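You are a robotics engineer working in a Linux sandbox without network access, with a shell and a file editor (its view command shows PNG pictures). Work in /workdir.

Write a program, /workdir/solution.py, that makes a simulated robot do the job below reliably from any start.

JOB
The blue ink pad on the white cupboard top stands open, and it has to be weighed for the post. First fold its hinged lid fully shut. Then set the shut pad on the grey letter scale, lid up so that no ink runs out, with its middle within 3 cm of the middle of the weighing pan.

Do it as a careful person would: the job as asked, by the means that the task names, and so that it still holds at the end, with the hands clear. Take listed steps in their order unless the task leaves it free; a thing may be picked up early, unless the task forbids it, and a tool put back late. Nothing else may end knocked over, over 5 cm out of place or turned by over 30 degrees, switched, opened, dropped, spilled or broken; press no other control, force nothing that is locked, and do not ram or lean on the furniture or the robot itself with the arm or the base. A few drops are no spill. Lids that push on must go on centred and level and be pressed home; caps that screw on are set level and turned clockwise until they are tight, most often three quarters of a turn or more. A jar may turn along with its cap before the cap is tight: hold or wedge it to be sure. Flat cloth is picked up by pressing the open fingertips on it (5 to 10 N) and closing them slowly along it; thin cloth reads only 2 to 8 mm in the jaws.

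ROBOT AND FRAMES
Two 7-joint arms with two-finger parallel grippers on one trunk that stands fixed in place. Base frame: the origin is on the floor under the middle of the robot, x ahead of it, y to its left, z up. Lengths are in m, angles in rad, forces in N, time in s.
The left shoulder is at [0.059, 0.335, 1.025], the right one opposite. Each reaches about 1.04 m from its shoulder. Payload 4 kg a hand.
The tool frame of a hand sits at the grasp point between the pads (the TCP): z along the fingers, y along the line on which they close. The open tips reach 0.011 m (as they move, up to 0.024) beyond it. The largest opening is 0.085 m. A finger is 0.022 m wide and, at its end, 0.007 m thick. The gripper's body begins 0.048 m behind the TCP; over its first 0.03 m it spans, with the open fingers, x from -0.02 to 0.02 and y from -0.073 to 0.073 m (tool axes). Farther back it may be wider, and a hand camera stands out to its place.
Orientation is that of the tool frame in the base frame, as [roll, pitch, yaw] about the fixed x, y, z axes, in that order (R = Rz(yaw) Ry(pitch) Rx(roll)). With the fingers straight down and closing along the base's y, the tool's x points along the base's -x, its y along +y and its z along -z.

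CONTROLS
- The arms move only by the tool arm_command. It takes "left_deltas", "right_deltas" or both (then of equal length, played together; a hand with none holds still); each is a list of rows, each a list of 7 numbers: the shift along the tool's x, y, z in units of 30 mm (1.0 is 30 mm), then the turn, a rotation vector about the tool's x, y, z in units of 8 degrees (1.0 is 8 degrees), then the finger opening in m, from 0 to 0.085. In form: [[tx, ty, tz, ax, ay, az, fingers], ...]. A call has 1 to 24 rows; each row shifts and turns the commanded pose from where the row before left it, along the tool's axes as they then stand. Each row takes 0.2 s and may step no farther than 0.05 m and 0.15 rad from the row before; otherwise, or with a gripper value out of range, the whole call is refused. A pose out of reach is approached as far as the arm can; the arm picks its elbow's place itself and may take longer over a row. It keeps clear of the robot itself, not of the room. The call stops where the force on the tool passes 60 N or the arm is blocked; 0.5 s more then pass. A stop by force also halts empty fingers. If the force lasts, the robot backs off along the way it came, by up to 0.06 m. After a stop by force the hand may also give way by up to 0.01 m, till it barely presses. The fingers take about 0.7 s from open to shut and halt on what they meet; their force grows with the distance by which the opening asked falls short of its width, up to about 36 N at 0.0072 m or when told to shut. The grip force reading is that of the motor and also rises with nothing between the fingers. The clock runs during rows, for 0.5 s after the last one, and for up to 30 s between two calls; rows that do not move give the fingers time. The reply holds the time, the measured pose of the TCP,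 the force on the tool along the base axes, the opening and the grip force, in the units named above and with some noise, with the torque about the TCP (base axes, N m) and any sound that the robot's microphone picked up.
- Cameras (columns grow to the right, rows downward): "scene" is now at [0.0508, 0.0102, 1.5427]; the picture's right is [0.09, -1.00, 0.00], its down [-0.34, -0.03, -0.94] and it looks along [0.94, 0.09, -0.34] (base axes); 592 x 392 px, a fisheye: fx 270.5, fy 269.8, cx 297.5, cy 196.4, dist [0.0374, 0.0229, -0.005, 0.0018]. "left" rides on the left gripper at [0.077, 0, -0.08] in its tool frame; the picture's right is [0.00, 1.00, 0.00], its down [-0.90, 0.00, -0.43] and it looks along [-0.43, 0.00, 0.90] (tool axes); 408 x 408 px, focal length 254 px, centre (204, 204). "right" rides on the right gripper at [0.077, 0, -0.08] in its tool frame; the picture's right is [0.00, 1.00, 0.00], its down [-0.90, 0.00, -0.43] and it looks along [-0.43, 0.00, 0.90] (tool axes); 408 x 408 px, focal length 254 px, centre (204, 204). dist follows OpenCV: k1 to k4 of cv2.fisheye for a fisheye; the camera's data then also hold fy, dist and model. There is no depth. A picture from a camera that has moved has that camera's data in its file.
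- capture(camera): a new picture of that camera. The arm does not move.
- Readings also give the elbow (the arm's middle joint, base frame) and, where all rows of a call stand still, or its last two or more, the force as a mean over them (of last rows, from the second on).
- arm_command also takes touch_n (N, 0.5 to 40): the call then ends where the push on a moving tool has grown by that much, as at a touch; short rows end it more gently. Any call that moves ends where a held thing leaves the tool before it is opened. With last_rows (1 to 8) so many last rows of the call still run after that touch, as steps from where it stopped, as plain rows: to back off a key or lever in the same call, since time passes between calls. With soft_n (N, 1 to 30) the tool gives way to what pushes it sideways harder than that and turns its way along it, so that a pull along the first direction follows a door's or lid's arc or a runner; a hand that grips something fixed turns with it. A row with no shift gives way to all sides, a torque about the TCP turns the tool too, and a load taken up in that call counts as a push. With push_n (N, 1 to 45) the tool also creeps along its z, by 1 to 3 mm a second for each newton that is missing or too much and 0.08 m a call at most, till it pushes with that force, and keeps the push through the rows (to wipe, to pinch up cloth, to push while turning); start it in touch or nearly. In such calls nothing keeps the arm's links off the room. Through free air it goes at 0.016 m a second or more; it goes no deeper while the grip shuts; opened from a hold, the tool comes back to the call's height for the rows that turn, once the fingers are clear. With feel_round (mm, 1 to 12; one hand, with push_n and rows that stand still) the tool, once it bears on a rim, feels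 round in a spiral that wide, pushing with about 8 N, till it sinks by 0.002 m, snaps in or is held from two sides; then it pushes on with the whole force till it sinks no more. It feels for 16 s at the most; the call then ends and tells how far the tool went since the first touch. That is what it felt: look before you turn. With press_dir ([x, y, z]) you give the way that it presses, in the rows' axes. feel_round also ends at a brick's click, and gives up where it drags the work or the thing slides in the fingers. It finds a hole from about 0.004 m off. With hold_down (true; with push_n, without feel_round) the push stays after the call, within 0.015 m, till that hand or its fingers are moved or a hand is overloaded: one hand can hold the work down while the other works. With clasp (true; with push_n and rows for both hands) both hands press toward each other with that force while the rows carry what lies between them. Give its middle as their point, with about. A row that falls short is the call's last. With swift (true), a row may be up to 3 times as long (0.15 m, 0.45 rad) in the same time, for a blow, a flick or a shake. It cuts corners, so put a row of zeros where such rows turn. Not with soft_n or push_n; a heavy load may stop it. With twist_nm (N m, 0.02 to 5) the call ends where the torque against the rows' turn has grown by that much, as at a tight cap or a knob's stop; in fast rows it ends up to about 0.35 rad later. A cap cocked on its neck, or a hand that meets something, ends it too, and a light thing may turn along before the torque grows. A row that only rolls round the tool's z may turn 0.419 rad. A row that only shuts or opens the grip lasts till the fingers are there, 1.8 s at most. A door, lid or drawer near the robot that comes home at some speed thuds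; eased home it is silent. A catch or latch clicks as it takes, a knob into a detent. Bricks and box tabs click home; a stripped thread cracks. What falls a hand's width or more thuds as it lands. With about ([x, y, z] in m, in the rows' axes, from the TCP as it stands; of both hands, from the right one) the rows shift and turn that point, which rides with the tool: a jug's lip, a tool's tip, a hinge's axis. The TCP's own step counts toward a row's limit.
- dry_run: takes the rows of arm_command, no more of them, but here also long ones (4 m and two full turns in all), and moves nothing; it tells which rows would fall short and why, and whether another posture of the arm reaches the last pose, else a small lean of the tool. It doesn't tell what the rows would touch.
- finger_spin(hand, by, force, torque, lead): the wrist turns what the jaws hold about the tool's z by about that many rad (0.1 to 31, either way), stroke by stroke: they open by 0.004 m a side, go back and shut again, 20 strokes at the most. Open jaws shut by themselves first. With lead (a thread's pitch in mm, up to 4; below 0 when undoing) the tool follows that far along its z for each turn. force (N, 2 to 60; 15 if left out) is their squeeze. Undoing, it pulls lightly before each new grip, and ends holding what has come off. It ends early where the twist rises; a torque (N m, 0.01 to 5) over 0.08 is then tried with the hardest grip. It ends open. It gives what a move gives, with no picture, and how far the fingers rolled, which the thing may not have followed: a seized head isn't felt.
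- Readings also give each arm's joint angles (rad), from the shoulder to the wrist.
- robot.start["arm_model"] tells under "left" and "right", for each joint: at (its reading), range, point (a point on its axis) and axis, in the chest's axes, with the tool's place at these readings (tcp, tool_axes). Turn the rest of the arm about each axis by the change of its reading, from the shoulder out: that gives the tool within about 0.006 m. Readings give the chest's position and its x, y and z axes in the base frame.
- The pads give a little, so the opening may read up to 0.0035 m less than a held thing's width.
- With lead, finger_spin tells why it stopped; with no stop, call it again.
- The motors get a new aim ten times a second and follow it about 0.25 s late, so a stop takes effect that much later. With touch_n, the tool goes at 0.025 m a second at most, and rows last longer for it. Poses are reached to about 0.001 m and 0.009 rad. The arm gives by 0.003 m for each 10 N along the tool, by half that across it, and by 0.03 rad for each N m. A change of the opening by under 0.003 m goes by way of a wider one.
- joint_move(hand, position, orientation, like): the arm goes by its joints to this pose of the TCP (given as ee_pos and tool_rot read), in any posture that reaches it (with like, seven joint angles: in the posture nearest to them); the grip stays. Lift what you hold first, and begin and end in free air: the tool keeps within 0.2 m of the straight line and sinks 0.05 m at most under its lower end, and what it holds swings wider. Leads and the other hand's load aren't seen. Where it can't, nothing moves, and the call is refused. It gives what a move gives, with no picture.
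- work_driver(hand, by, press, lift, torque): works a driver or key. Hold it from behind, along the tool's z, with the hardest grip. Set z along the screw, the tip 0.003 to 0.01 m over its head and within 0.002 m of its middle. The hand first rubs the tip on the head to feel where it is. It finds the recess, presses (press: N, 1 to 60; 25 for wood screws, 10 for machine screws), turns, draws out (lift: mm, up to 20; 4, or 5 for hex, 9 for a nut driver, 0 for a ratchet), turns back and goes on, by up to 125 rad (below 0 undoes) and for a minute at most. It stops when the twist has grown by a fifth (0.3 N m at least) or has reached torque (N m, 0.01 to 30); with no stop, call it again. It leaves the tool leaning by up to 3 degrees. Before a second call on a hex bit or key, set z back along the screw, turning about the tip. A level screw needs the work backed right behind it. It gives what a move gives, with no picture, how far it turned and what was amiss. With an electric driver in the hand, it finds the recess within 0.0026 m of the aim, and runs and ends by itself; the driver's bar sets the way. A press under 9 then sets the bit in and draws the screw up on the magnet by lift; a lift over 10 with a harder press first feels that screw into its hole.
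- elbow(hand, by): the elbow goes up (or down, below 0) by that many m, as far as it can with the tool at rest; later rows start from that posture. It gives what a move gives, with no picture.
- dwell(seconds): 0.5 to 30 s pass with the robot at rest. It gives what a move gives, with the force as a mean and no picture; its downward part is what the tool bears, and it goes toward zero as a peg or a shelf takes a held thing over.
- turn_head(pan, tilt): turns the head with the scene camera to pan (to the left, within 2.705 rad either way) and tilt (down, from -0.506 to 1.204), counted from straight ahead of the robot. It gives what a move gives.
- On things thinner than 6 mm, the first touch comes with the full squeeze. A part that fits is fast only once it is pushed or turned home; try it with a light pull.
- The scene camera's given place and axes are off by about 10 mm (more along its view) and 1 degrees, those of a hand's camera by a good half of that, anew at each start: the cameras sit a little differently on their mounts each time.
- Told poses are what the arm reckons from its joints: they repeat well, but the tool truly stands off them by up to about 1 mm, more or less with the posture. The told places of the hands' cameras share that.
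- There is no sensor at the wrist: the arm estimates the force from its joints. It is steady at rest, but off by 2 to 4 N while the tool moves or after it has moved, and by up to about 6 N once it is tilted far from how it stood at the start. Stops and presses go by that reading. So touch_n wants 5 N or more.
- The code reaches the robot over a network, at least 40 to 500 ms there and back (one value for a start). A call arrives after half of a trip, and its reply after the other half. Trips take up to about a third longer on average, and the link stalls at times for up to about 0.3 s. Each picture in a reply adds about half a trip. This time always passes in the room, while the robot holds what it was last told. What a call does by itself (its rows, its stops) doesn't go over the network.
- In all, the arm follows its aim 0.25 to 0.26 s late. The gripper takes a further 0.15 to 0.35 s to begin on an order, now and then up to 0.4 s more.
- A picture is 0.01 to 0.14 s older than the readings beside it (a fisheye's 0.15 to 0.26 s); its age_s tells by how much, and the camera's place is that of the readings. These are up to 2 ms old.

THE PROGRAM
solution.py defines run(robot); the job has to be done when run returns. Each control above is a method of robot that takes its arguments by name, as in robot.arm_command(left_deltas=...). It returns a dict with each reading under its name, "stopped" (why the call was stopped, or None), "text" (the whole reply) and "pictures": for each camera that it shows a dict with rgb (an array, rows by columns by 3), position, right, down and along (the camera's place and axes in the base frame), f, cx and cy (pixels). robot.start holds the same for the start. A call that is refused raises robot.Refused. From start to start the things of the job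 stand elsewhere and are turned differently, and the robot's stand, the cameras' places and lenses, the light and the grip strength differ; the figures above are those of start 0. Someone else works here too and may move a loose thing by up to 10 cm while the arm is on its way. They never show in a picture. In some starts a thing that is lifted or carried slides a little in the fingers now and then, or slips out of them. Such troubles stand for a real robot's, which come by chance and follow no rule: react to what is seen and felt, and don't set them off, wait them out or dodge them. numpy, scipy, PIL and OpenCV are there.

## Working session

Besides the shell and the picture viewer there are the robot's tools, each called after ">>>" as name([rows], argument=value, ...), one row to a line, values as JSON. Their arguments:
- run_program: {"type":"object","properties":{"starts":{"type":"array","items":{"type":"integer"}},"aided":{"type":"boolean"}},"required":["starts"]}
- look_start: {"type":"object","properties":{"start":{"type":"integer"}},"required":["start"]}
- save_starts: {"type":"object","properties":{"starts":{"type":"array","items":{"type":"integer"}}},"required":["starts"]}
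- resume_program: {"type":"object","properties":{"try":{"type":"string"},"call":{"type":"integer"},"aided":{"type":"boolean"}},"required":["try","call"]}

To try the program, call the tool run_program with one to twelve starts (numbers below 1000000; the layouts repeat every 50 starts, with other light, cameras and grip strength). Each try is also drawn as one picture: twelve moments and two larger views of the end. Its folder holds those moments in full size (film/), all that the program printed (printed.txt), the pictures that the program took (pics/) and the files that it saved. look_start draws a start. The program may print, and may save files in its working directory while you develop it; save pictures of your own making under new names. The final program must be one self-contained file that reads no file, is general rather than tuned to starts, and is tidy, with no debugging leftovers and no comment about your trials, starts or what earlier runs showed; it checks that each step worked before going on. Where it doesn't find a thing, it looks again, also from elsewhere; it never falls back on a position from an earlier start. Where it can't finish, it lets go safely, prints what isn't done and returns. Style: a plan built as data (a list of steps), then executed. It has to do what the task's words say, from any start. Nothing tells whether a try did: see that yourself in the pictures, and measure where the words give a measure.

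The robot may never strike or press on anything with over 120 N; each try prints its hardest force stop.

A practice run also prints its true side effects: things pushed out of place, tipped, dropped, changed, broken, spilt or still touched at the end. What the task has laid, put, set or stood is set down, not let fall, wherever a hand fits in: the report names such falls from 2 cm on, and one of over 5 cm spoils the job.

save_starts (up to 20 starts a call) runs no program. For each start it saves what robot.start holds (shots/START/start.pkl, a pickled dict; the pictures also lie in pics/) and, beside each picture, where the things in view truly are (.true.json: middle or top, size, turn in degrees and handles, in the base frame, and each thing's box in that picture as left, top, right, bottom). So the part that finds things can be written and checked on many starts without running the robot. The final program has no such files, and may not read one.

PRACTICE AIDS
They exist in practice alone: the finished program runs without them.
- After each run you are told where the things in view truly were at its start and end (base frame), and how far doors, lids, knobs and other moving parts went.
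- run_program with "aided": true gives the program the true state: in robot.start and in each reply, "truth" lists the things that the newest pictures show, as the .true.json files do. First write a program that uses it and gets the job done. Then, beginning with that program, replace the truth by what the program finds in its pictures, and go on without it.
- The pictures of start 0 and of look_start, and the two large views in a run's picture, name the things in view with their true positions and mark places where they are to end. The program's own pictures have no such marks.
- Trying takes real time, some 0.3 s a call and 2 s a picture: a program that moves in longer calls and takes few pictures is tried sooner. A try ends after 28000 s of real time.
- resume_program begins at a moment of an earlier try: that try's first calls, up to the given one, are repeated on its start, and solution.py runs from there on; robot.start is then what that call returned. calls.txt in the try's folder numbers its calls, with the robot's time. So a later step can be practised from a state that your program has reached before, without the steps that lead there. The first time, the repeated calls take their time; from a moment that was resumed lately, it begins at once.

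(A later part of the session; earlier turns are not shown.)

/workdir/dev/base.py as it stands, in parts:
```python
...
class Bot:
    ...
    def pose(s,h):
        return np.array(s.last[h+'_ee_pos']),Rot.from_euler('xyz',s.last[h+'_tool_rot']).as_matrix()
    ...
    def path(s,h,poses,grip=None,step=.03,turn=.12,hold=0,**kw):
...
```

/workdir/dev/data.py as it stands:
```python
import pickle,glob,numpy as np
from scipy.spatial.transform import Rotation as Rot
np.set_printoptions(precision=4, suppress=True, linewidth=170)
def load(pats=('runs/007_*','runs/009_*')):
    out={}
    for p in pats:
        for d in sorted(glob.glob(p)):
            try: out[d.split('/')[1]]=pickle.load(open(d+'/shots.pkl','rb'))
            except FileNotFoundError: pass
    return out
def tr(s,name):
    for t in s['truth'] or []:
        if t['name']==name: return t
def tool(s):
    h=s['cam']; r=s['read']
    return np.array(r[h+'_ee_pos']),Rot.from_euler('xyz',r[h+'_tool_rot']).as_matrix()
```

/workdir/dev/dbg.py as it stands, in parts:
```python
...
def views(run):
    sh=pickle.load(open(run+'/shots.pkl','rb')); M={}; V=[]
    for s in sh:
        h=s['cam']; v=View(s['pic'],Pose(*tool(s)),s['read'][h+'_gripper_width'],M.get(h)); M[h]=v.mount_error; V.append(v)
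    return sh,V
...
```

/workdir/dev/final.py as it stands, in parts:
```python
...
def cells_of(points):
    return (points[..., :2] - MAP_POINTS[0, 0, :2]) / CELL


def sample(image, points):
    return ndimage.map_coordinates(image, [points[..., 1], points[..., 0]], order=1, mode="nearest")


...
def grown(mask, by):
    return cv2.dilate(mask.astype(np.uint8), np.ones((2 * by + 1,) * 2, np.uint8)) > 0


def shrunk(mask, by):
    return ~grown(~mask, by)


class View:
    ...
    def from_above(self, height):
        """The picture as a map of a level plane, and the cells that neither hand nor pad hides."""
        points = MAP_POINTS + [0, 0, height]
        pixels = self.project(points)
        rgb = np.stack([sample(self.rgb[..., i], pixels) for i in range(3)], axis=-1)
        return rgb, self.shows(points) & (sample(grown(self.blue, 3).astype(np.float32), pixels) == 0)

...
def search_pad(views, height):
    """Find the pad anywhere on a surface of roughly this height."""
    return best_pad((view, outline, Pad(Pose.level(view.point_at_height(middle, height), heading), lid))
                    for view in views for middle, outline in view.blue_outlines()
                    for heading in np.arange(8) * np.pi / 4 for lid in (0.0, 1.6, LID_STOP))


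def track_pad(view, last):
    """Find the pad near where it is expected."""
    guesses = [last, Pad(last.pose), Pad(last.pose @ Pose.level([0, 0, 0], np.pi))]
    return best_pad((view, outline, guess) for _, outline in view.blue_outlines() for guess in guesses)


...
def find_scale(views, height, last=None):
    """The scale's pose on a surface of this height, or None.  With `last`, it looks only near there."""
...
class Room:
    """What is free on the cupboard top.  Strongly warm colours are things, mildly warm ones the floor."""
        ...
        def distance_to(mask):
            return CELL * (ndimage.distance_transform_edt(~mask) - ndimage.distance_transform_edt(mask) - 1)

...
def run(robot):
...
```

```bash
cd /workdir; sed -n 400,1100p dev/final.py
```

```text
        grey = rgb.mean(2) + 8 * np.maximum(green - 0.02, 0)
        field, count = field + seen * edge_field(grey, 1, 0.03), count + seen
    field = (field / np.maximum(count, 1)).astype(np.float32)

    def build(v):
        return Pose.level([v[0], v[1], height + SCALE_HEIGHT], v[2])

    def match(pose, edges=slice(None)):
        cells, normals = cells_of(pose.place(SCALE_POINTS[edges])), SCALE_NORMALS[edges] @ pose.axes.T
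        return np.mean(sum(sample(field[i], cells) * normals[:, i] for i in (0, 1)))

    def best_place(heading):
        axes, radius = turn_by([0, 0, heading]), int(np.linalg.norm(SCALE_HALF) / CELL) + 1
        columns, rows = np.round((SCALE_POINTS @ axes.T)[:, :2] / CELL).astype(int).T + radius
        kernel = np.zeros((2 * radius + 1, 2 * radius + 1, 3), np.float32)
        kernel[rows, columns] = SCALE_NORMALS @ axes.T
        score = sum(cv2.filter2D(field[i], -1, kernel[..., i], borderType=cv2.BORDER_CONSTANT)
                    for i in (0, 1))
        return build([*MAP_POINTS.reshape(-1, 3)[score.argmax(), :2], heading])

    guess = last or max(map(best_place, np.radians(np.arange(0, 360, 3))), key=match)
    start = np.r_[guess.at[:2], guess.heading]
    simplex = start + np.vstack([np.zeros(3), np.diag([CELL, CELL, 0.03])])
    scale = build(minimize(lambda v: -match(build(v)), start, method="Nelder-Mead",
                           options={"initial_simplex": simplex}).x)
    # What shows of the scale has to match; where it is expected, a third of its edges will do.
    shown = sample(np.minimum(count, 1.0), cells_of(scale.place(SCALE_POINTS)))
    parts = [slice(None)] if last and shown[SCALE_DISPLAY].mean() < 0.5 else [slice(None), SCALE_DISPLAY]
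    fits = all(match(scale, part) > 0.38 * max(shown[part].mean(), 0.3 if last else 0.9) for part in parts)
    return scale if fits else None


class Room:
    """What is free on the cupboard top.  Strongly warm colours are things, mildly warm ones the floor."""

    THING_HEIGHT = 0.095

    def __init__(self, views, height, scale):
        def warmth(rgb):
            return ndimage.gaussian_filter((rgb[..., :2].max(2) - rgb[..., 2]) / (rgb.mean(2) + 0.05), 0.7)

        def distance_to(mask):
            return CELL * (ndimage.distance_transform_edt(~mask) - ndimage.distance_transform_edt(mask) - 1)

        thing, floor, known = True, False, False
        for view in views:
            rgb, seen = view.from_above(height + 0.02)
            thing, known = thing & (~seen | (warmth(rgb) > 0.3)), known | seen
            rgb, seen = view.from_above(height)
            floor = floor | grown(shrunk(seen & (np.abs(warmth(rgb) - 0.19) < 0.11), 4), 4)
        nearest = tuple(ndimage.distance_transform_edt(~known, return_distances=False, return_indices=True))
        border = np.pad(np.zeros(np.subtract(known.shape, 2), bool), 1, constant_values=True)
        self.height, self.scale = height, scale
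        self.to_things = distance_to(grown(shrunk(thing[nearest], 1), 2) | border)
        self.to_floor = distance_to(floor[nearest] | border)

    def clearance(self, points):
        """The least level distance of points from anything that they do not pass over."""
        local = self.scale.local(points)
        beside, above = np.abs(local[:, :2]) - SCALE_HALF, local[:, 2]
        to_scale = np.linalg.norm(np.maximum(beside, 0), axis=1) + np.minimum(beside.max(1), 0)
        to_button = np.linalg.norm(local[:, :2] - TARE_BUTTON[:2], axis=1) - 0.009
        to_things = sample(self.to_things, cells_of(points))
        return np.r_[to_scale[above < 0], to_button[above < 0.035],
                     to_things[points[:, 2] < self.height + self.THING_HEIGHT], 1].min()

    def footing(self, pad):
        """How far the pad's middle is from the cupboard's edge."""
        return sample(self.to_floor, cells_of(pad.at[None]))[0]


# ---------------------------------------------------------------- the arms

class Pace(NamedTuple):
    shift: float
    turn: float


BRISK, STEADY, GENTLE = Pace(0.03, 0.12), Pace(0.012, 0.06), Pace(0.005, 0.06)


class Arm:
    """One arm with its hand and camera."""

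    def __init__(self, robot, hand):
        self.robot, self.hand, self.side = robot, hand, 1 if hand == "left" else -1
        model = robot.start["arm_model"][hand]
        shoulder, elbow, wrist = (np.array(model["point"][joint]) for joint in (1, 3, 5))
        self.shoulder = shoulder + robot.start["chest position"]
        self.length = np.linalg.norm(elbow - shoulder) + np.linalg.norm(wrist - elbow)
        self.hand_length = np.linalg.norm(model["tcp"] - wrist)
        self.reading, self.opening, self.mount_error = robot.start, OPEN, None
        self.rest = self.station(0.55, 0.36, 1.1)

    @property
    def tool(self):
        axes = Rotation.from_euler("xyz", self.reading[f"{self.hand}_tool_rot"]).as_matrix()
        return Pose(np.array(self.reading[f"{self.hand}_ee_pos"]), axes)

    @property
    def width(self):
        return self.reading[f"{self.hand}_gripper_width"]

    @property
    def resting(self):
        distance, angle = self.tool.gap_to(self.rest)
        return distance < 0.02 and angle < 0.1

    def station(self, ahead, aside, height):
        """A pose on the arm's own side from which the camera looks straight down."""
        return fingertips_at(np.array([ahead, self.side * aside, height]), 0, 0.49, OPEN)

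    def bearing(self, point):
        return np.arctan2(*(point - self.shoulder)[1::-1])

    def strain(self, tool):
        """By how much, in m, a tool pose lies beyond the easy reach."""
        stretch = np.linalg.norm(tool.at - self.hand_length * tool.axes[:, 2] - self.shoulder)
        swing = abs(wrapped(tool.heading - self.bearing(tool.at)))
        return max(0, stretch - self.length + 0.02) + 0.2 * max(0, swing - 1.5)

    def follow(self, goals, pace, wait=0, **guards):
        """Move through poses and wait some rows.  Tells whether something stopped the move."""
        rows, pose = [], self.tool
        for goal in goals:
            for ahead in pose.way_to(goal, 1 + int(max(np.divide(pose.gap_to(goal), pace)))):
                shift, turn = pose.local(ahead.at) / 0.03, np.degrees(pose.turn_to(ahead)) / 8
                rows.append([*shift, *turn, self.opening])
                pose = ahead
        rows = np.array(rows + [[0] * 6 + [self.opening]] * wait).tolist()
        for first in range(0, len(rows), 24):
            self.reading = self.robot.arm_command(**{f"{self.hand}_deltas": rows[first:first + 24]}, **guards)
            if self.reading["stopped"]:
                return True
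        return False

    def go(self, goal, pace=BRISK):
        """Move through free air, correcting what the first move leaves over."""
        for _ in range(3):
            distance, angle = self.tool.gap_to(goal)
            if distance < 0.0015 and angle < 0.015:
                return
            self.follow([goal], pace)
            if np.linalg.norm(self.reading[f"{self.hand}_contact_force"]) > 25:
                raise Setback(f"the {self.hand} hand met something on its way")
        distance, angle = self.tool.gap_to(goal)
        if distance > 0.005 or angle > 0.05:
            raise Setback(f"the {self.hand} hand did not get where it was sent")

    def feel_toward(self, goal):
        """Move until the goal or a light touch; returns the distance that is left."""
        self.follow([goal], GENTLE, touch_n=6)
        return self.tool.gap_to(goal)[0]

    def set_fingers(self, opening):
        self.opening = opening
        self.follow([], GENTLE, wait=3)

    def rise_to(self, height):
        self.go(self.tool.raised(max(0, height - self.tool.at[2])))

    def go_to_rest(self):
        if self.tool.gap_to(self.rest)[1] > 2.5:
            self.reading = self.robot.joint_move(
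                hand=self.hand, position=self.rest.at.tolist(),
                orientation=Rotation.from_matrix(self.rest.axes).as_euler("xyz").tolist())
        self.go(self.rest)

    def look(self):
        picture = self.robot.capture(camera=self.hand)["pictures"][self.hand]
        view = View(picture, self.tool, self.width, self.mount_error)
        self.mount_error = view.mount_error
        return view


# ---------------------------------------------------------------- choosing the moves

SAFE_HEIGHT, CARRY_HEIGHT = 0.14, 0.038
CLEARANCE, FOOTING = 0.01, 0.04
TILTS = np.radians([45, 52, 59, 66, 35, 25])
FOLD_OPENING, PRESS_OPENING, PAD_WIDTH = 0.01, 0.07, 0.072
# In the pad's frame: the jaws on its long sides near either end, just clear of the surface.
GRIPS = [fingertips_at(np.array([0, -0.038 * end, 0.003]), end * np.pi / 2, np.pi / 4, PAD_WIDTH)
         for end in (1, -1)]


def trouble(room, arm, tools, opening, spare=0.0):
    """By how much, in m, tool poses are out of reach or bring the hand too near to things."""
    underside = hand_underside(opening)
    clearance = room.clearance(np.vstack([tool.place(underside) for tool in tools]))
    return max(map(arm.strain, tools)) + max(0, CLEARANCE + spare - clearance)


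def pad_trouble(room, poses, excused=None):
    """By how much the pad comes too near to things or the edge, beyond what it does at `excused`."""
    def shortfalls(poses):
        clearance = room.clearance(np.vstack([pose.place(PAD_RIM) for pose in poses]))
        return np.maximum(0, [CLEARANCE - clearance, FOOTING - min(map(room.footing, poses))])

    return np.maximum(0, shortfalls(poses) - (shortfalls([excused]) if excused else 0)).sum()


def choose_grip(room, arm, pad, spare=0.0):
    """The least trouble with which the arm can take the pad, and the tool pose for it."""
    def rated(tool):
        farther = tool._replace(at=tool.at + 2 * spare * turn_by([0, 0, arm.bearing(tool.at)])[:, 0])
        return trouble(room, arm, [tool], OPEN, spare) + arm.strain(farther.raised(0.11)), tool

    return min((rated(pad @ grip) for grip in GRIPS), key=lambda option: option[0])


def choose_press(room, arm, poses):
    """The least trouble with which the arm can keep two fingertips on the lid, and their pose on it."""
    presses = (fingertips_at(np.array([0, 0, PAD_TOP]), side, tilt, PRESS_OPENING)
               for tilt in TILTS for side in (0, np.pi))
    return min(((trouble(room, arm, [pose @ press for pose in poses], PRESS_OPENING), press)
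                for press in presses), key=lambda option: option[0])


def choose_hook(room, arm, pad):
    """Tool poses that hook the fingertips behind the lid's tab and draw it down round the hinge."""
    behind = pad.lid_pose.place([[-0.1, 0, 0.022], [-0.074, 0, 0.022]])
    arc = [Pad(pad.pose, lid).lid_pose.place([-0.068, 0, 0]) for lid in np.linspace(pad.lid + 0.17, 0.35, 8)]
    sweeps = ([fingertips_at(point, pad.pose.heading, tilt, FOLD_OPENING) for point in [*behind, *arc]]
              for tilt in TILTS)
    return min(sweeps, key=lambda sweep: max(map(arm.strain, sweep))
               + trouble(room, arm, sweep[-1:], FOLD_OPENING))


def choose_scoop(room, arms, pad):
    """The least trouble, an arm and tool poses that lift a lid lying far back from its side.

    The pad gives way sideways as the lid comes up, so the finger follows it inward.
    """
    lids = np.linspace(min(pad.lid, LID_STOP), 1.0, 6)
    options = []
    for swing, side, arm in product((0.9, 1.2, 0.6), (-1, 1), arms):
        points = [Pad(pad.pose, lid).lid_pose.place([-0.066, side * aside, 0.019])
                  for lid, aside in zip([lids[0], *lids], (0.075, 0.048, 0.04, 0.028, 0.016, 0.01, 0.01))]
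        sweep = [lower_finger_at(point, pad.pose.heading - side * swing, -side) for point in points]
        shoved = [pad.pose @ Pose.level([ahead, -side * 0.025, 0], 0) for ahead in (0, 0.07)]
        shortfall = trouble(room, arm, sweep, OPEN) + pad_trouble(room, shoved, pad.pose)
        options.append((shortfall, arm, [sweep[0].raised(0.03), *sweep]))
    return min(options, key=lambda option: option[0])


def cheapest(options, trouble_of):
    """Of (effort, option) pairs, the option for which effort and heavily weighted trouble are least.

    `trouble_of(option, limit)` may stop adding up once it has passed the limit.
    """
    least, best = np.inf, None
    for effort, option in sorted(options, key=lambda pair: pair[0]):
        if effort >= least:
            break
        cost = effort + 30 * trouble_of(option, (least - effort) / 30)
        if cost < least:
            least, best = cost, option
    return best


def choose_slide(room, slider, carrier, pad):
    """Poses of the pad on a shift and then a turn, after which the carrier can take it with ease."""
    start = Pose.level([*pad.at[:2], room.height] if pad.slant > LEAST_SLANT else pad.at, pad.heading)

    def way_to(goal):
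        shifted = Pose(goal.at, start.axes)
        return start.way_to(shifted, 8) + shifted.way_to(goal, 3)

    def trouble_of(goal, limit):
        total = pad_trouble(room, [goal]) + choose_grip(room, carrier, goal, 0.013)[0]
        if total < limit:
            total += 3 * pad_trouble(room, way_to(goal), start)
        if total < limit:
            total += 3 * choose_press(room, slider, way_to(goal))[0]
        return total

    moves = lattice(np.arange(-10, 3) * 0.02, np.arange(-6, 11) * 0.02, np.radians(np.arange(-45, 61, 15)))
    options = [(np.hypot(x, y) + 0.15 * abs(turn), Pose.level(start.at + [x, y, 0], start.heading + turn))
               for x, y, turn in moves]
    return way_to(cheapest(options, trouble_of))


def choose_route(room, arm, pad, grip):
    """Poses of the carried pad up to above the pan, round things and the scale's button."""
    pan = room.scale.place(PAN_MIDDLE)
    height, heading = room.height + CARRY_HEIGHT, (pad @ grip).heading
    start = Pose.level([*pad.at[:2], height], pad.heading)

    def way_over(corners):
        return start.way_to(corners[0], 10) + corners[0].way_to(corners[1], 10)

    def trouble_of(corners, limit):
        total = pad_trouble(room, way_over(corners), start)
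        if total < limit:
            total += trouble(room, arm, [pose @ grip for pose in way_over(corners)], PAD_WIDTH)
        return total

    options = []
    for swing in (-0.2, 0, 0.2, -0.5, -0.8):
        turn = wrapped(arm.bearing(pan) + swing - heading)
        goal = Pose.level([*pan[:2], height], start.heading + turn)
        for aside, share in product(lattice(*[np.arange(-4, 5) * 0.04] * 2, [0]), (0.5, 0, 1)):
            corner = Pose.level((start.at + goal.at) / 2 + aside, start.heading + share * turn)
            length = start.gap_to(corner)[0] + corner.gap_to(goal)[0]
            awkwardness = np.linalg.norm(aside) + abs(swing + 0.2) + abs(share - 0.5)
            options.append((length + 0.05 * awkwardness, (corner, goal)))
    return cheapest(options, trouble_of)


# ---------------------------------------------------------------- the job and its steps

class Job:
    """The arms and all that is known about the things."""

    def __init__(self, robot):
        self.arms = [Arm(robot, "left"), Arm(robot, "right")]
        self.height = None      # of the cupboard top, once it is measured
        self.pressed = False    # the lid has been pressed home
        self.grip = None        # the tool's pose in the pad's frame while it is held
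        self.trail = []         # tool poses since the pad was picked up
        self.pad = self.room = None
        self.views = []         # since the last survey began
        self.pan_checked = False

    @property
    def carrier(self):
        """The left arm, unless the pan is out of its reach."""
        (left, right), pan = self.arms, self.room.scale.place(PAN_MIDDLE)
        strains = [arm.strain(fingertips_at(pan, arm.bearing(pan), TILTS[0], OPEN)) for arm in self.arms]
        return right if strains[0] > 0.03 >= strains[1] else left

    @property
    def nearer(self):
        return min(self.arms, key=lambda arm: np.linalg.norm(self.pad.pose.at - arm.shoulder))

    @property
    def off_pan(self):
        return self.room.scale.local(self.pad.pose.at) - PAN_MIDDLE

    def is_surveyed(self):
        return self.room is not None

    def is_raised(self):
        return self.pad.lid < LID_UPRIGHT

    def is_folded(self):
        return self.pad.lid < 0.3

    def is_shut(self):
        return self.pressed and self.pad.lid < 0.04

    def is_in_reach(self):
        return choose_grip(self.room, self.carrier, self.pad.pose)[0] == 0

    def is_pan_checked(self):
        return self.pan_checked

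    def is_held(self):
        return self.grip is not None

    def is_over_pan(self):
        return self.is_held() and np.linalg.norm(self.off_pan[:2]) < 0.01

    def is_on_pan(self):
        return (not self.is_held() and self.is_shut() and self.pad.pose.slant < LEAST_SLANT
                and np.linalg.norm(self.off_pan[:2]) < 0.018 and abs(self.off_pan[2]) < 0.008)

    def hands_are_clear(self):
        return all(arm.resting for arm in self.arms)

    def bring(self, arm, tool):
        """Move an arm over all things to a pose, with the other arm out of the way."""
        for other in self.arms:
            if other is not arm and not other.resting:
                other.rise_to(self.pad.pose.at[2] + SAFE_HEIGHT)
                other.go_to_rest()
        above = self.pad.pose.at[2] + SAFE_HEIGHT
        arm.rise_to(above)
        arm.go(tool.raised(max(0, above - tool.at[2])))
        arm.go(tool)

    def see_pad(self, arm, leeway=0.012):
        """Measure the pad anew.  It has to be within `leeway` of where it is expected."""
        view = arm.look()
        pad = track_pad(view, self.pad)
        if pad is None or self.pad.pose.gap_to(pad.pose)[0] > leeway:
            raise Setback("the pad is not where it was expected")
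        self.pad = pad
        return view

    def face(self, arm, point, height):
        """Aim a hand's camera at a point from a little before and above it."""
        bearing = arm.bearing(point)
        spot = Pose.level(point, bearing).place([-0.5 * height, 0, height - 0.015])
        arm.opening = OPEN
        self.bring(arm, fingertips_at(spot, bearing, TILTS[0], OPEN))

    def inspect(self, arm, height=SAFE_HEIGHT):
        """Look at the pad and its surroundings."""
        self.face(arm, self.pad.pose.at, height)
        self.views.append(self.see_pad(arm, 0.1))
        if self.room:
            self.room = Room(self.views, self.height, self.room.scale)

    def see_scale(self, view):
        scale = find_scale([view], self.height, self.room.scale)
        if scale is None or scale.gap_to(self.room.scale)[0] > 0.02:
            raise Setback("the scale is not where it was expected")
        self.room.scale = scale

    def see_held_pad(self):
        arm = self.carrier
        if abs(arm.width - PAD_WIDTH) > 0.005:
            self.grip = None
            raise Setback("the pad slipped out of the fingers")
        self.pad = Pad(arm.tool @ self.grip.inverse())
        self.see_pad(arm, 0.03)
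        self.grip = self.pad.pose.inverse() @ arm.tool

    def let_go(self):
        """Put a held pad back where it was taken up, open the fingers and lift the hands."""
        if self.is_held() and abs(self.carrier.width - PAD_WIDTH) < 0.005:
            if not self.carrier.follow(self.trail[:0:-1], STEADY):
                self.carrier.feel_toward(self.trail[0])
        self.grip = None
        for arm in self.arms:
            if self.pad and arm.tool.at[2] < self.pad.pose.at[2] + SAFE_HEIGHT:
                if arm.opening == 0:
                    arm.set_fingers(OPEN)
                arm.rise_to(self.pad.pose.at[2] + SAFE_HEIGHT)
            arm.opening = OPEN
        self.room, self.pan_checked = None, False


# Where the hands look from: ahead, aside, height.  The last ones serve if something is not found.
STATIONS = [(0.6, 0.17, 1.15), (0.71, 0.17, 1.15), (0.68, 0.36, 1.2), (0.52, 0.14, 1.25), (0.78, 0.14, 1.1)]
USUAL_HEIGHT = 0.8


def survey(job):
    """Look over the cupboard top with both hands, then at the pad from closer by."""
    job.views = []
    for arm in job.arms:
        if arm.mount_error is None:
            arm.go_to_rest()
    for number, station in enumerate(STATIONS):
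        for arm in job.arms:
            if number > 1:
                arm.go_to_rest()
        for arm in job.arms:
            arm.go(arm.station(*station))
            job.views.append(arm.look())
        pad = search_pad(job.views, job.height or USUAL_HEIGHT) if number else None
        if pad is None:
            continue
        job.pad = pad
        if job.height is None:
            job.inspect(job.nearer, 0.24)
        job.inspect(job.nearer)
        job.height = job.height or job.pad.pose.at[2]
        scale = find_scale(job.views, job.height)
        if scale:
            job.room = Room(job.views, job.height, scale)
            return
    raise Setback("the pad or the scale is nowhere to be seen")


def sweep_lid(job, arm, opening, sweep):
    arm.opening, job.pressed = opening, False
    job.bring(arm, sweep[0].raised(0.02))
    arm.go(sweep[0])
    if arm.follow(sweep[1:], GENTLE, touch_n=10):
        raise Setback("the fingers met something firmer than the lid")
    job.inspect(arm)


def raise_lid(job):
    shortfall, arm, sweep = choose_scoop(job.room, job.arms, job.pad)
    if shortfall > 0.015:
        raise Setback("the hand has no room beside the lid")
    sweep_lid(job, arm, OPEN, sweep)


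def fold_lid(job):
    sweep_lid(job, job.nearer, FOLD_OPENING, choose_hook(job.room, job.nearer, job.pad))


def touch_lid(job, arm, press):
    """Lower two fingertips until they bear on the shut lid."""
    arm.opening = OPEN
    job.bring(arm, (job.pad.pose @ press).raised(0.08))
    job.see_pad(arm)
    tool, arm.opening = job.pad.pose @ press, PRESS_OPENING
    arm.go(tool.raised(0.012), STEADY)
    if abs(arm.feel_toward(tool.raised(-0.01)) - 0.008) > 0.005:
        raise Setback("the fingers did not meet the lid at its shut height")


def press_lid(job):
    arm = job.nearer
    touch_lid(job, arm, choose_press(job.room, arm, [job.pad.pose])[1])
    job.pressed = True
    job.inspect(arm)


def slide_pad(job):
    for _ in range(3):
        arm = job.nearer
        way = choose_slide(job.room, arm, job.carrier, job.pad.pose)
        press = choose_press(job.room, arm, way)[1]
        touch_lid(job, arm, press)
        sunk = arm.tool.at[2] - (way[0] @ press).at[2]
        arm.follow([(pose @ press).raised(sunk) for pose in way], STEADY,
                   push_n=12, press_dir=(-arm.tool.axes[2]).tolist())
        job.pad = Pad(way[-1])
        job.inspect(arm)
        if job.is_in_reach():
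            return


def check_pan(job):
    job.face(job.carrier, job.room.scale.place(PAN_MIDDLE), 0.2)
    job.see_scale(job.carrier.look())
    job.pan_checked = True


def pick_up(job):
    arm = job.carrier

    def tool():
        shortfall, pose = choose_grip(job.room, arm, job.pad.pose)
        if shortfall > 0.007:
            raise Setback("the hand has no room at the pad")
        return pose

    arm.opening = OPEN
    job.bring(arm, tool().raised(0.11))
    job.see_pad(arm)
    arm.go(tool().raised(0.03), STEADY)
    job.see_pad(arm)
    arm.go(tool().raised(0.02), STEADY)
    if arm.feel_toward(tool()) > 0.005:
        raise Setback("the fingers met something on their way down")
    job.see_pad(arm, 0.008)
    arm.set_fingers(0)
    job.grip, job.trail = job.pad.pose.inverse() @ arm.tool, [arm.tool]
    job.see_held_pad()
    carry_to(job, Pose.level([*job.pad.pose.at[:2], job.height + CARRY_HEIGHT], job.pad.pose.heading))
    if job.pad.pose.at[2] < job.height + CARRY_HEIGHT - 0.015:
        raise Setback("the pad did not come up with the hand")


def carry_to(job, pose):
    arm = job.carrier
    stopped = arm.follow([pose @ job.grip], STEADY)
    job.trail.append(arm.tool)
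    job.see_held_pad()
    if stopped:
        raise Setback("the hand was stopped on its way")


def carry(job):
    """Carry the pad in short legs, levelling it anew after each."""
    for corner in choose_route(job.room, job.carrier, job.pad.pose, job.grip):
        for pose in job.pad.pose.way_to(corner, 1 + int(job.pad.pose.gap_to(corner)[0] / 0.1)):
            carry_to(job, Pose.level([*pose.at[:2], corner.at[2]], pose.heading))


def set_down(job):
    arm = job.carrier
    goal = Pose.level(job.room.scale.place(PAN_MIDDLE), job.pad.pose.heading)
    job.see_scale(arm.look())
    if not 0.001 < arm.feel_toward(goal.raised(-0.008) @ job.grip) < 0.014:
        raise Setback("the pad did not meet the pan at its height")
    arm.set_fingers(OPEN)
    job.pad, job.grip = Pad(goal), None
    arm.go(arm.tool.raised(0.03), STEADY)
    job.inspect(arm, 0.2)
    job.see_scale(job.views[-1])


def clear_hands(job):
    for arm in job.arms:
        arm.go_to_rest()


class Step(NamedTuple):
    name: str
    act: Callable
    checks: tuple   # the step is done as soon as one of these holds

    def is_done(self, job):
        return any(check(job) for check in self.checks)


PLAN = [
    Step("find the pad and the scale", survey, (Job.is_surveyed,)),
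    Step("raise the lid if it lies far back", raise_lid, (Job.is_raised,)),
    Step("fold the lid down", fold_lid, (Job.is_folded,)),
    Step("press the lid fully shut", press_lid, (Job.is_shut,)),
    Step("slide the pad to where it can be taken", slide_pad, (Job.is_on_pan, Job.is_in_reach)),
    Step("measure the pan from close by", check_pan, (Job.is_pan_checked,)),
    Step("pick the pad up", pick_up, (Job.is_on_pan, Job.is_held)),
    Step("carry the pad over the pan", carry, (Job.is_on_pan, Job.is_over_pan)),
    Step("set the pad on the middle of the pan", set_down, (Job.is_on_pan,)),
    Step("move the hands clear", clear_hands, (Job.hands_are_clear,)),
]
ROUNDS = 10


def execute(plan, job, mishaps):
    """Take the steps that are still open, in order.  Returns those that a setback has left undone."""
    for number, step in enumerate(plan):
        try:
            if not step.is_done(job):
                step.act(job)
                if not step.is_done(job):
                    raise Setback("the check afterwards failed")
        except mishaps as mishap:
            print(f"Could not {step.name}: {mishap}.")
            return plan[number:]
    return []


def run(robot):
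    job, mishaps = Job(robot), (Setback, robot.Refused)
    for _ in range(ROUNDS):
        undone = execute(PLAN, job, mishaps)
        if not undone:
            distance = 1000 * np.linalg.norm(job.off_pan[:2])
            print(f"Done: the pad is shut and lies {distance:.0f} mm from the middle of the pan.")
            return
        try:
            job.let_go()
        except mishaps as mishap:
            print(f"Could not draw back: {mishap}.")
    print("Not done: " + "; ".join(step.name for step in undone) + ".")
```

```bash
cd /workdir; cat dev/e5.py; cat dev/tail.py; ls
```

```text
import sys,types; sys.path.insert(0,'dev')
from dbg import *
from multiprocessing import Pool
def cards_of(V,room):
    xs=np.arange(.4,.8,.002); d=sample(room.to_floor,cells_of(np.c_[xs,0*xs-.12,0*xs])); edge=xs[np.nonzero(d<0)[0].max()]
    cx=round((edge+.11-.59)/.05)*.05+.59
    best=None
    for cy in(-.26,-.31,-.36,-.41,-.46):
        sc=[]
        for v in V[:4]:
            P=lattice(cx+np.linspace(-.05,.05,8),[cy-.03,cy+.03,cy-.046,cy+.046],[.8]); ok=v.shows(P).all()
            if ok: g=sample(v.rgb.mean(2),v.project(P)).reshape(8,4); sc.append(min(np.median(g[:,0]-g[:,2]),np.median(g[:,1]-g[:,3])))
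        if sc and(best is None or np.mean(sc)>best[0]): best=(np.mean(sc),cy)
    return cx,best[1]
def overlap(pts,c): return -np.max(np.abs(pts[:,:2]-c)-[.0635,.038],axis=1).min()
def one(run):
    sh,V=views(run); n=int(run.split('start')[1]); rng=np.random.default_rng(n)
    job=Job(types.SimpleNamespace(start=pickle.load(open('shots/%d/start.pkl'%(n%50),'rb'))))
    pad0=search_pad(V[:4],.8); pad0=track_pad(V[5],pad0); h=pad0.pose.at[2]
    scale=find_scale(V[:6],h); job.room=room=Room(V[:6],h,scale); job.height=h
    cx,cy=cards_of(V,room); cards=[(cx,cy),(cx+.19,cy+.04)]; out=[]
    while len(out)<int(sys.argv[1]):
        a=rng.uniform(0,6.283); d=rng.uniform(.05,.1)*(len(out)>0)
        p=Pose.level(pad0.pose.at+[d*np.cos(a),d*np.sin(a),0],rng.normal(0,.05)); R=p.place(PAD_RIM)
        if d and(R[:,0].min()<cx-.11 or R[:,0].max()>cx+.30 or room.clearance(R)<0 or max(overlap(R,c) for c in cards)>0): continue
        job.pad=Pad(p); r=dict(run=n,at=np.round(p.at[:2],3),d=d)
        t,press=choose_press(room,job.nearer,[p]); r['press']=t; r['slides']=0; r['card']=-1; r['way']=r['spress']=0; r['wall']=-1; r['len']=0
        r['wall']=max(r['wall'],(p@press).place(hand_underside(PRESS_OPENING))[:,0].max()-cx-.31)
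        while not job.is_in_reach() and r['slides']<3:
            arm=job.nearer; way=choose_slide(room,arm,job.carrier,job.pad.pose); r['slides']+=1; r['len']+=way[0].gap_to(way[-1])[0]
            r['way']=max(r['way'],pad_trouble(room,way,job.pad.pose)); r['spress']=max(r['spress'],choose_press(room,arm,way)[0])
            R=np.vstack([w.place(PAD_RIM) for w in way]); r['card']=max(r['card'],*[overlap(R,c) for c in cards]); r['wall']=max(r['wall'],R[:,0].max()-cx-.31)
            job.pad=Pad(way[-1])
        r['grip'],tool_=choose_grip(room,job.carrier,job.pad.pose); grip=job.pad.pose.inverse()@tool_
        c=choose_route(room,job.carrier,job.pad.pose,grip); s=Pose.level([*job.pad.pose.at[:2],c[0].at[2]],job.pad.pose.heading); way=s.way_to(c[0],10)+c[0].way_to(c[1],10)
        r['route']=pad_trouble(room,way,s)+trouble(room,job.carrier,[w@grip for w in way],PAD_WIDTH)
        r['wall']=max(r['wall'],np.vstack([w.place(PAD_RIM) for w in way])[:,0].max()-cx-.31)
        out.append(r)
    return (n,cx,cy),out
if __name__=='__main__':
    res=Pool(8).map(one,sorted(glob.glob('runs/01[234]_*')))
    print([tuple(float(round(x,2)) for x in r[0]) for r in res]); A=[x for r in res for x in r[1]]; pickle.dump(A,open('dev/e5.pkl','wb')); print(len(A))
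    for k,lim in dict(press=.003,spress=.003,way=.003,grip=0,route=.003,card=0,wall=-.005,slides=1).items():
        B=sorted([x for x in A if x[k]>lim],key=lambda x:-x[k]); print(k,len(B),[(x['run'],*map(float,x['at']),round(float(x[k]),3)) for x in B[:7]])


# ================================================================ DEBUG (not part of the final program)
import pickle as _pickle, time as _time
np.set_printoptions(precision=4, suppress=True, linewidth=200)
_LOG = open("log.txt", "w"); _SHOTS = []; _TAG = ["start"]; _CLOCK = [0]
def _log(*a):
    print("%6.1f" % _CLOCK[0], *a, file=_LOG, flush=True)
def _pad(p):
    return None if p is None else "%s hd %.1f slant %.1f lid %.1f" % (p.pose.at, np.degrees(p.pose.heading), np.degrees(p.pose.slant), np.degrees(p.lid))
def _look(self):
    cap = self.robot.capture(camera=self.hand); picture = cap["pictures"][self.hand]
    _SHOTS.append(dict(tag=_TAG[0], cam=self.hand, pic={k: (np.array(v) if k == "rgb" else v) for k, v in dict(picture).items()}, truth=cap.get("truth"),
                       read={k: v for k, v in self.reading.items() if k != "pictures"}))
    _pickle.dump(_SHOTS, open("shots.pkl", "wb"))
    view = View(picture, self.tool, self.width, self.mount_error)
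    if self.mount_error is None: _log("mount", self.hand, view.mount_error)
    self.mount_error = view.mount_error
    t = {x["name"]: x for x in cap.get("truth") or []}
    _log("look", len(_SHOTS) - 1, self.hand, *([("truth", t["ink pad"]["centre"], t["ink pad"]["yaw"] + 90, t["ink pad"]["tilt"], t.get("ink pad lid", {}).get("now"))] if "ink pad" in t else []))
    return view
Arm.look = _look
_follow = Arm.follow
def _follow2(self, goals, pace, wait=0, **g):
    r = _follow(self, goals, pace, wait, **g); R = self.reading; h = self.hand; _CLOCK[0] = R["clock"]
    _log("   move", h, np.array(R[h + "_ee_pos"]), "err %.1fmm %.3f" % tuple(np.multiply(self.tool.gap_to(goals[-1]), (1000, 1))) if goals else "", "F", R[h + "_contact_force"], "w", R[h + "_gripper_width"], "q", np.round(R[h + "_joint angles"], 1), {k: v for k, v in g.items() if k != "press_dir"} or "", (R["stopped"] or "")[:90],
         *[l for l in R["text"].split("\n") if "sound" in l or "hear" in l or "microph" in l])
    return r
Arm.follow = _follow2
def _wrap(name, show):
    f = globals()[name]
    def g(*a, **k):
        t0 = _time.process_time(); r = f(*a, **k); _log(" ", name, show(r), "%.1fs" % (_time.process_time() - t0)); return r
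    globals()[name] = g
_FITS = []; _fit = fit_pad
def fit_pad(*a):
    r = _fit(*a); _FITS.append(r[0]); return r
def _padfit(p):
    m = min(_FITS + [9]); _FITS.clear(); return "%s fit %.2f" % (_pad(p), m)
_wrap("search_pad", _padfit); _wrap("track_pad", _padfit)
_wrap("find_scale", lambda s: s and (s.place(PAN_MIDDLE), float(round(np.degrees(s.heading), 1))))
_wrap("choose_slide", lambda w: (w[-1].at, round(np.degrees(w[-1].heading))))
_wrap("choose_route", lambda w: [(p.at, round(np.degrees(p.heading))) for p in w])
_wrap("choose_hook", lambda w: round(np.degrees(np.pi - w[0].slant))); _wrap("choose_scoop", lambda w: (w[0], w[1].hand, w[2][0].axes[:, 2]))
def _step(step):
    def act(job):
        _TAG[0] = step.act.__name__; _log("STEP", step.name)
        try: step.act(job)
        except Exception as e: _log("SETBACK", repr(e)); raise
    return step._replace(act=act)
PLAN = [_step(s) for s in PLAN]
__pycache__
dev
mont.py
pics
runs
shots
solution.py
start0
tab.py
```

```bash
cd /workdir; cat dev/dbg.py; ls runs | tr '\n' ' '; cat > dev/e6.py <<'E'
import sys,types; sys.path.insert(0,'dev')
from dbg import *
from multiprocessing import Pool
def one(run):
    sh,V=views(run); n=int(run.split('start')[1])
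    pad0=search_pad(V[:4],.8); pad0=track_pad(V[5],pad0); h=pad0.pose.at[2]
    scale=find_scale(V[:6],h); room=Room(V[:6],h,scale)
    out=[]
    for y in (-.3,-.12,.1,.3):
        xs=np.arange(.36,.8,.002); d=sample(room.to_floor,cells_of(np.c_[xs,0*xs+y,0*xs])); k=np.nonzero(d<0)[0]
        out.append(round(xs[k.max()],3) if len(k) else None)
    img=np.dstack([room.to_floor<0,room.to_things<0,0*room.to_floor]).astype(np.uint8)*255
    rgb,seen=V[0].from_above(h); rgb2,seen2=V[1].from_above(h)
    bg=np.where(seen[...,None],rgb,np.where(seen2[...,None],rgb2,0))
    pic=np.hstack([np.clip(bg*200,0,255).astype(np.uint8),img])
    return n,np.round(pad0.pose.at,3),out,pic
if __name__=='__main__':
    res=Pool(2).map(one,sorted(glob.glob('runs/01[34]_*')))
    for r in res: print(r[:3])
    pickle.dump(res,open('dev/e6.pkl','wb'))
E
time python3 dev/e6.py
```

```text
import sys; sys.path.insert(0,'dev')
from data import *
from final import *
def views(run):
    sh=pickle.load(open(run+'/shots.pkl','rb')); M={}; V=[]
    for s in sh:
        h=s['cam']; v=View(s['pic'],Pose(*tool(s)),s['read'][h+'_gripper_width'],M.get(h)); M[h]=v.mount_error; V.append(v)
    return sh,V
def true_pad(s):
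    t=tr(s,'ink pad'); l=tr(s,'ink pad lid')
    return t and Pad(Pose.level(np.array(t['centre'])-[0,0,.007],np.radians(t['yaw']+90)),np.radians(max(l['now'],0)) if l else 0.)
def draw(s,v,pad=None,S=2):
    im=(255*np.clip(s['pic']['rgb']/140.,0,1)**.7).astype(np.uint8)[:,:,::-1]; im=cv2.resize(im,None,fx=S,fy=S)
    for m,c in((v.hand,(0,255,255)),(v.blue,(0,255,0))): cv2.drawContours(im,[k*S for k in cv2.findContours(m.astype(np.uint8),cv2.RETR_LIST,1)[0]],-1,c,1)
    for _,o in v.blue_outlines():
        for p in o: cv2.circle(im,tuple(((p+.5)*S).astype(int).tolist()),1,(0,0,255),-1)
    return im
if __name__=='__main__':
    sh,V=views(sys.argv[1]); ims=[]
    for i in map(int,sys.argv[2:]):
        s,v=sh[i],V[i]; p=true_pad(s); ims.append(draw(s,v))
        if p:
            cov=v.cover(p.blocks())&~v.hand; print(i,'blue share',(v.blue&cov).sum()/cov.sum(),'rim shown',v.shows(p.pose.place(PAD_RIM)).mean(),[fit_pad(v,o,p,sh_)[0] for _,o in v.blue_outlines() for sh_ in(True,False)])
    cv2.imwrite('pics/dbg.png',np.hstack(ims))
002_start1 004_start0 005_start0 006_start0 007_start0 007_start4 007_start8 008_start0 009_start10 009_start16 009_start2 009_start20 009_start26 009_start32 009_start36 009_start9 010_start2 011_start52 011_start66 012_start50 012_start57 012_start59 012_start60 012_start70 012_start72 012_start76 012_start80 012_start81 012_start82 012_start86 012_start87 013_start51 013_start53 013_start54 013_start55 013_start56 013_start58 013_start61 013_start62 013_start63 013_start64 013_start65 013_start67 014_start68 014_start69 014_start71 014_start73 014_start74 014_start75 014_start77 014_start78 014_start79 014_start83 014_start84 014_start85 015_start54 015_start55 015_start56 015_start61 015_start63 015_start64 015_start69 015_start75 015_start78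 015_start84 016_start54 016_start55 016_start61 016_start64 016_start75 017_start75 018_start54 019_start75 020_start75 021_start55 021_start58 021_start61 021_start75 022_start75 023_start75 024_start55 024_start58 024_start61 024_start68 024_start75 (51, array([ 0.794, -0.058,  0.8  ]), [np.float64(0.63), np.float64(0.63), np.float64(0.63), np.float64(0.63)])
(53, array([ 0.842, -0.035,  0.799]), [np.float64(0.678), np.float64(0.678), np.float64(0.678), np.float64(0.678)])
(54, array([ 0.627, -0.162,  0.8  ]), [np.float64(0.58), np.float64(0.58), np.float64(0.58), np.float64(0.582)])
(55, array([0.735, 0.013, 0.8  ]), [np.float64(0.63), np.float64(0.63), np.float64(0.63), np.float64(0.688)])
(56, array([ 0.73 , -0.17 ,  0.799]), [np.float64(0.678), np.float64(0.676), np.float64(0.678), np.float64(0.8)])
(58, array([ 0.878, -0.236,  0.799]), [np.float64(0.678), np.float64(0.682), np.float64(0.678), np.float64(0.8)])
(61, array([ 0.644, -0.2  ,  0.799]), [np.float64(0.576), np.float64(0.58), np.float64(0.58), np.float64(0.8)])
(62, array([ 0.837, -0.112,  0.8  ]), [np.float64(0.63), np.float64(0.63), np.float64(0.628), np.float64(0.628)])
(63, array([ 0.737, -0.225,  0.8  ]), [np.float64(0.582), np.float64(0.582), np.float64(0.58), np.float64(0.8)])
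(64, array([ 0.686, -0.159,  0.8  ]), [np.float64(0.58), np.float64(0.58), np.float64(0.58), np.float64(0.8)])
(65, array([ 0.742, -0.158,  0.799]), [np.float64(0.63), np.float64(0.63), np.float64(0.63), np.float64(0.8)])
(67, array([ 0.874, -0.192,  0.8  ]), [np.float64(0.63), np.float64(0.63), np.float64(0.63), np.float64(0.8)])
(68, array([ 0.746, -0.089,  0.799]), [np.float64(0.63), np.float64(0.63), np.float64(0.63), np.float64(0.69)])
(69, array([ 0.687, -0.084,  0.799]), [np.float64(0.58), np.float64(0.58), np.float64(0.58), np.float64(0.8)])
(71, array([ 0.892, -0.033,  0.799]), [np.float64(0.628), np.float64(0.628), np.float64(0.63), np.float64(0.63)])
(73, array([ 0.79 , -0.268,  0.799]), [np.float64(0.576), np.float64(0.576), np.float64(0.58), np.float64(0.8)])
(74, array([ 0.833, -0.031,  0.8  ]), [np.float64(0.63), np.float64(0.63), np.float64(0.63), np.float64(0.684)])
(75, array([ 0.678, -0.252,  0.799]), [np.float64(0.576), np.float64(0.58), np.float64(0.58), np.float64(0.8)])
(77, array([ 0.822, -0.115,  0.8  ]), [np.float64(0.63), np.float64(0.63), np.float64(0.63), np.float64(0.628)])
(78, array([ 0.724, -0.17 ,  0.8  ]), [np.float64(0.63), np.float64(0.63), np.float64(0.628), np.float64(0.8)])
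(79, array([ 0.764, -0.158,  0.8  ]), [np.float64(0.63), np.float64(0.63), np.float64(0.63), np.float64(0.63)])
(83, array([ 0.889, -0.12 ,  0.8  ]), [np.float64(0.63), np.float64(0.63), np.float64(0.63), np.float64(0.8)])
(84, array([ 0.683, -0.122,  0.8  ]), [np.float64(0.63), np.float64(0.63), np.float64(0.628), np.float64(0.628)])
(85, array([ 0.83 , -0.248,  0.799]), [np.float64(0.678), np.float64(0.678), np.float64(0.678), np.float64(0.8)])
real	1m34.110s
user	3m1.634s
sys	0m3.851s
```

```bash
cd /workdir; sed -i "s#runs/01\[34\]_\*#runs/012_*#" dev/e6.py; time python3 dev/e6.py; python3 - <<'E'
import pickle,numpy as np,cv2
R=pickle.load(open('dev/e6.pkl','rb'))
bad=[r for r in R if r[2][1] is None]
if bad: cv2.imwrite('pics/v.png',np.hstack([r[3][::-1,:,::-1] for r in bad[:3]]))
E
```

```text
(50, array([ 0.892, -0.023,  0.801]), [np.float64(0.628), np.float64(0.63), np.float64(0.63), np.float64(0.63)])
(57, array([ 0.824, -0.137,  0.799]), [np.float64(0.63), np.float64(0.63), np.float64(0.63), np.float64(0.8)])
(59, array([ 0.618, -0.284,  0.799]), [np.float64(0.576), np.float64(0.58), np.float64(0.576), np.float64(0.8)])
(60, array([ 0.819, -0.058,  0.801]), [np.float64(0.634), np.float64(0.63), np.float64(0.63), np.float64(0.8)])
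(70, array([ 0.767, -0.107,  0.799]), [np.float64(0.48), None, None, np.float64(0.48)])
(72, array([ 0.757, -0.001,  0.799]), [np.float64(0.678), np.float64(0.682), np.float64(0.678), np.float64(0.8)])
(76, array([ 0.79 , -0.101,  0.799]), [np.float64(0.678), np.float64(0.682), np.float64(0.678), np.float64(0.8)])
(80, array([ 0.83 , -0.177,  0.8  ]), [np.float64(0.63), np.float64(0.63), np.float64(0.628), np.float64(0.8)])
(81, array([ 0.899, -0.118,  0.799]), [np.float64(0.678), np.float64(0.678), np.float64(0.678), np.float64(0.678)])
(82, array([0.623, 0.035, 0.8  ]), [np.float64(0.58), np.float64(0.58), np.float64(0.58), np.float64(0.8)])
(86, array([ 0.942, -0.106,  0.799]), [np.float64(0.628), np.float64(0.628), np.float64(0.628), np.float64(0.63)])
(87, array([ 0.845, -0.212,  0.798]), [np.float64(0.628), np.float64(0.628), np.float64(0.628), np.float64(0.8)])
real	0m46.032s
user	1m24.353s
sys	0m1.785s
```

View /workdir/pics/v.png

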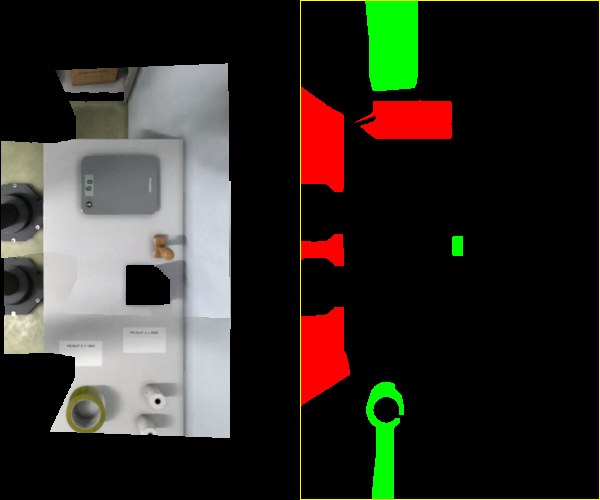

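```bash
cd /workdir; python3 - <<'E'
s=open('dev/final.py').read()
s=s.replace("""        self.to_floor = distance_to(floor[nearest] | border)
""","""        # The robot's own base hides stretches of the floor; these gaps are closed.
        self.to_floor = distance_to(shrunk(grown(floor[nearest], 35), 35) | border)
""")
open('dev/final.py','w').write(s)
E
sed -i "s#runs/012_\*#runs/01[234]_*#" dev/e6.py; time python3 dev/e6.py >/dev/null; python3 - <<'E'
import pickle,numpy as np,cv2
R=pickle.load(open('dev/e6.pkl','rb'))
ims=[]
for r in R:
    p=r[3]; a,b=p[:,:300].astype(float),p[:,300:].astype(float)
    im=np.clip(a*0.8+b*0.4,0,255).astype(np.uint8)[::-1,:,::-1][60:440,:260].copy(); im=cv2.resize(im,None,fx=.62,fy=.62)
    cv2.putText(im,str(r[0]),(5,15),0,.5,(255,255,255),1); ims.append(im)
cv2.imwrite('pics/v.png',np.vstack([np.hstack(ims[i:i+9]) for i in range(0,36,9)]))
E
```

```text
real	2m41.463s
user	4m50.699s
sys	0m6.452s
```

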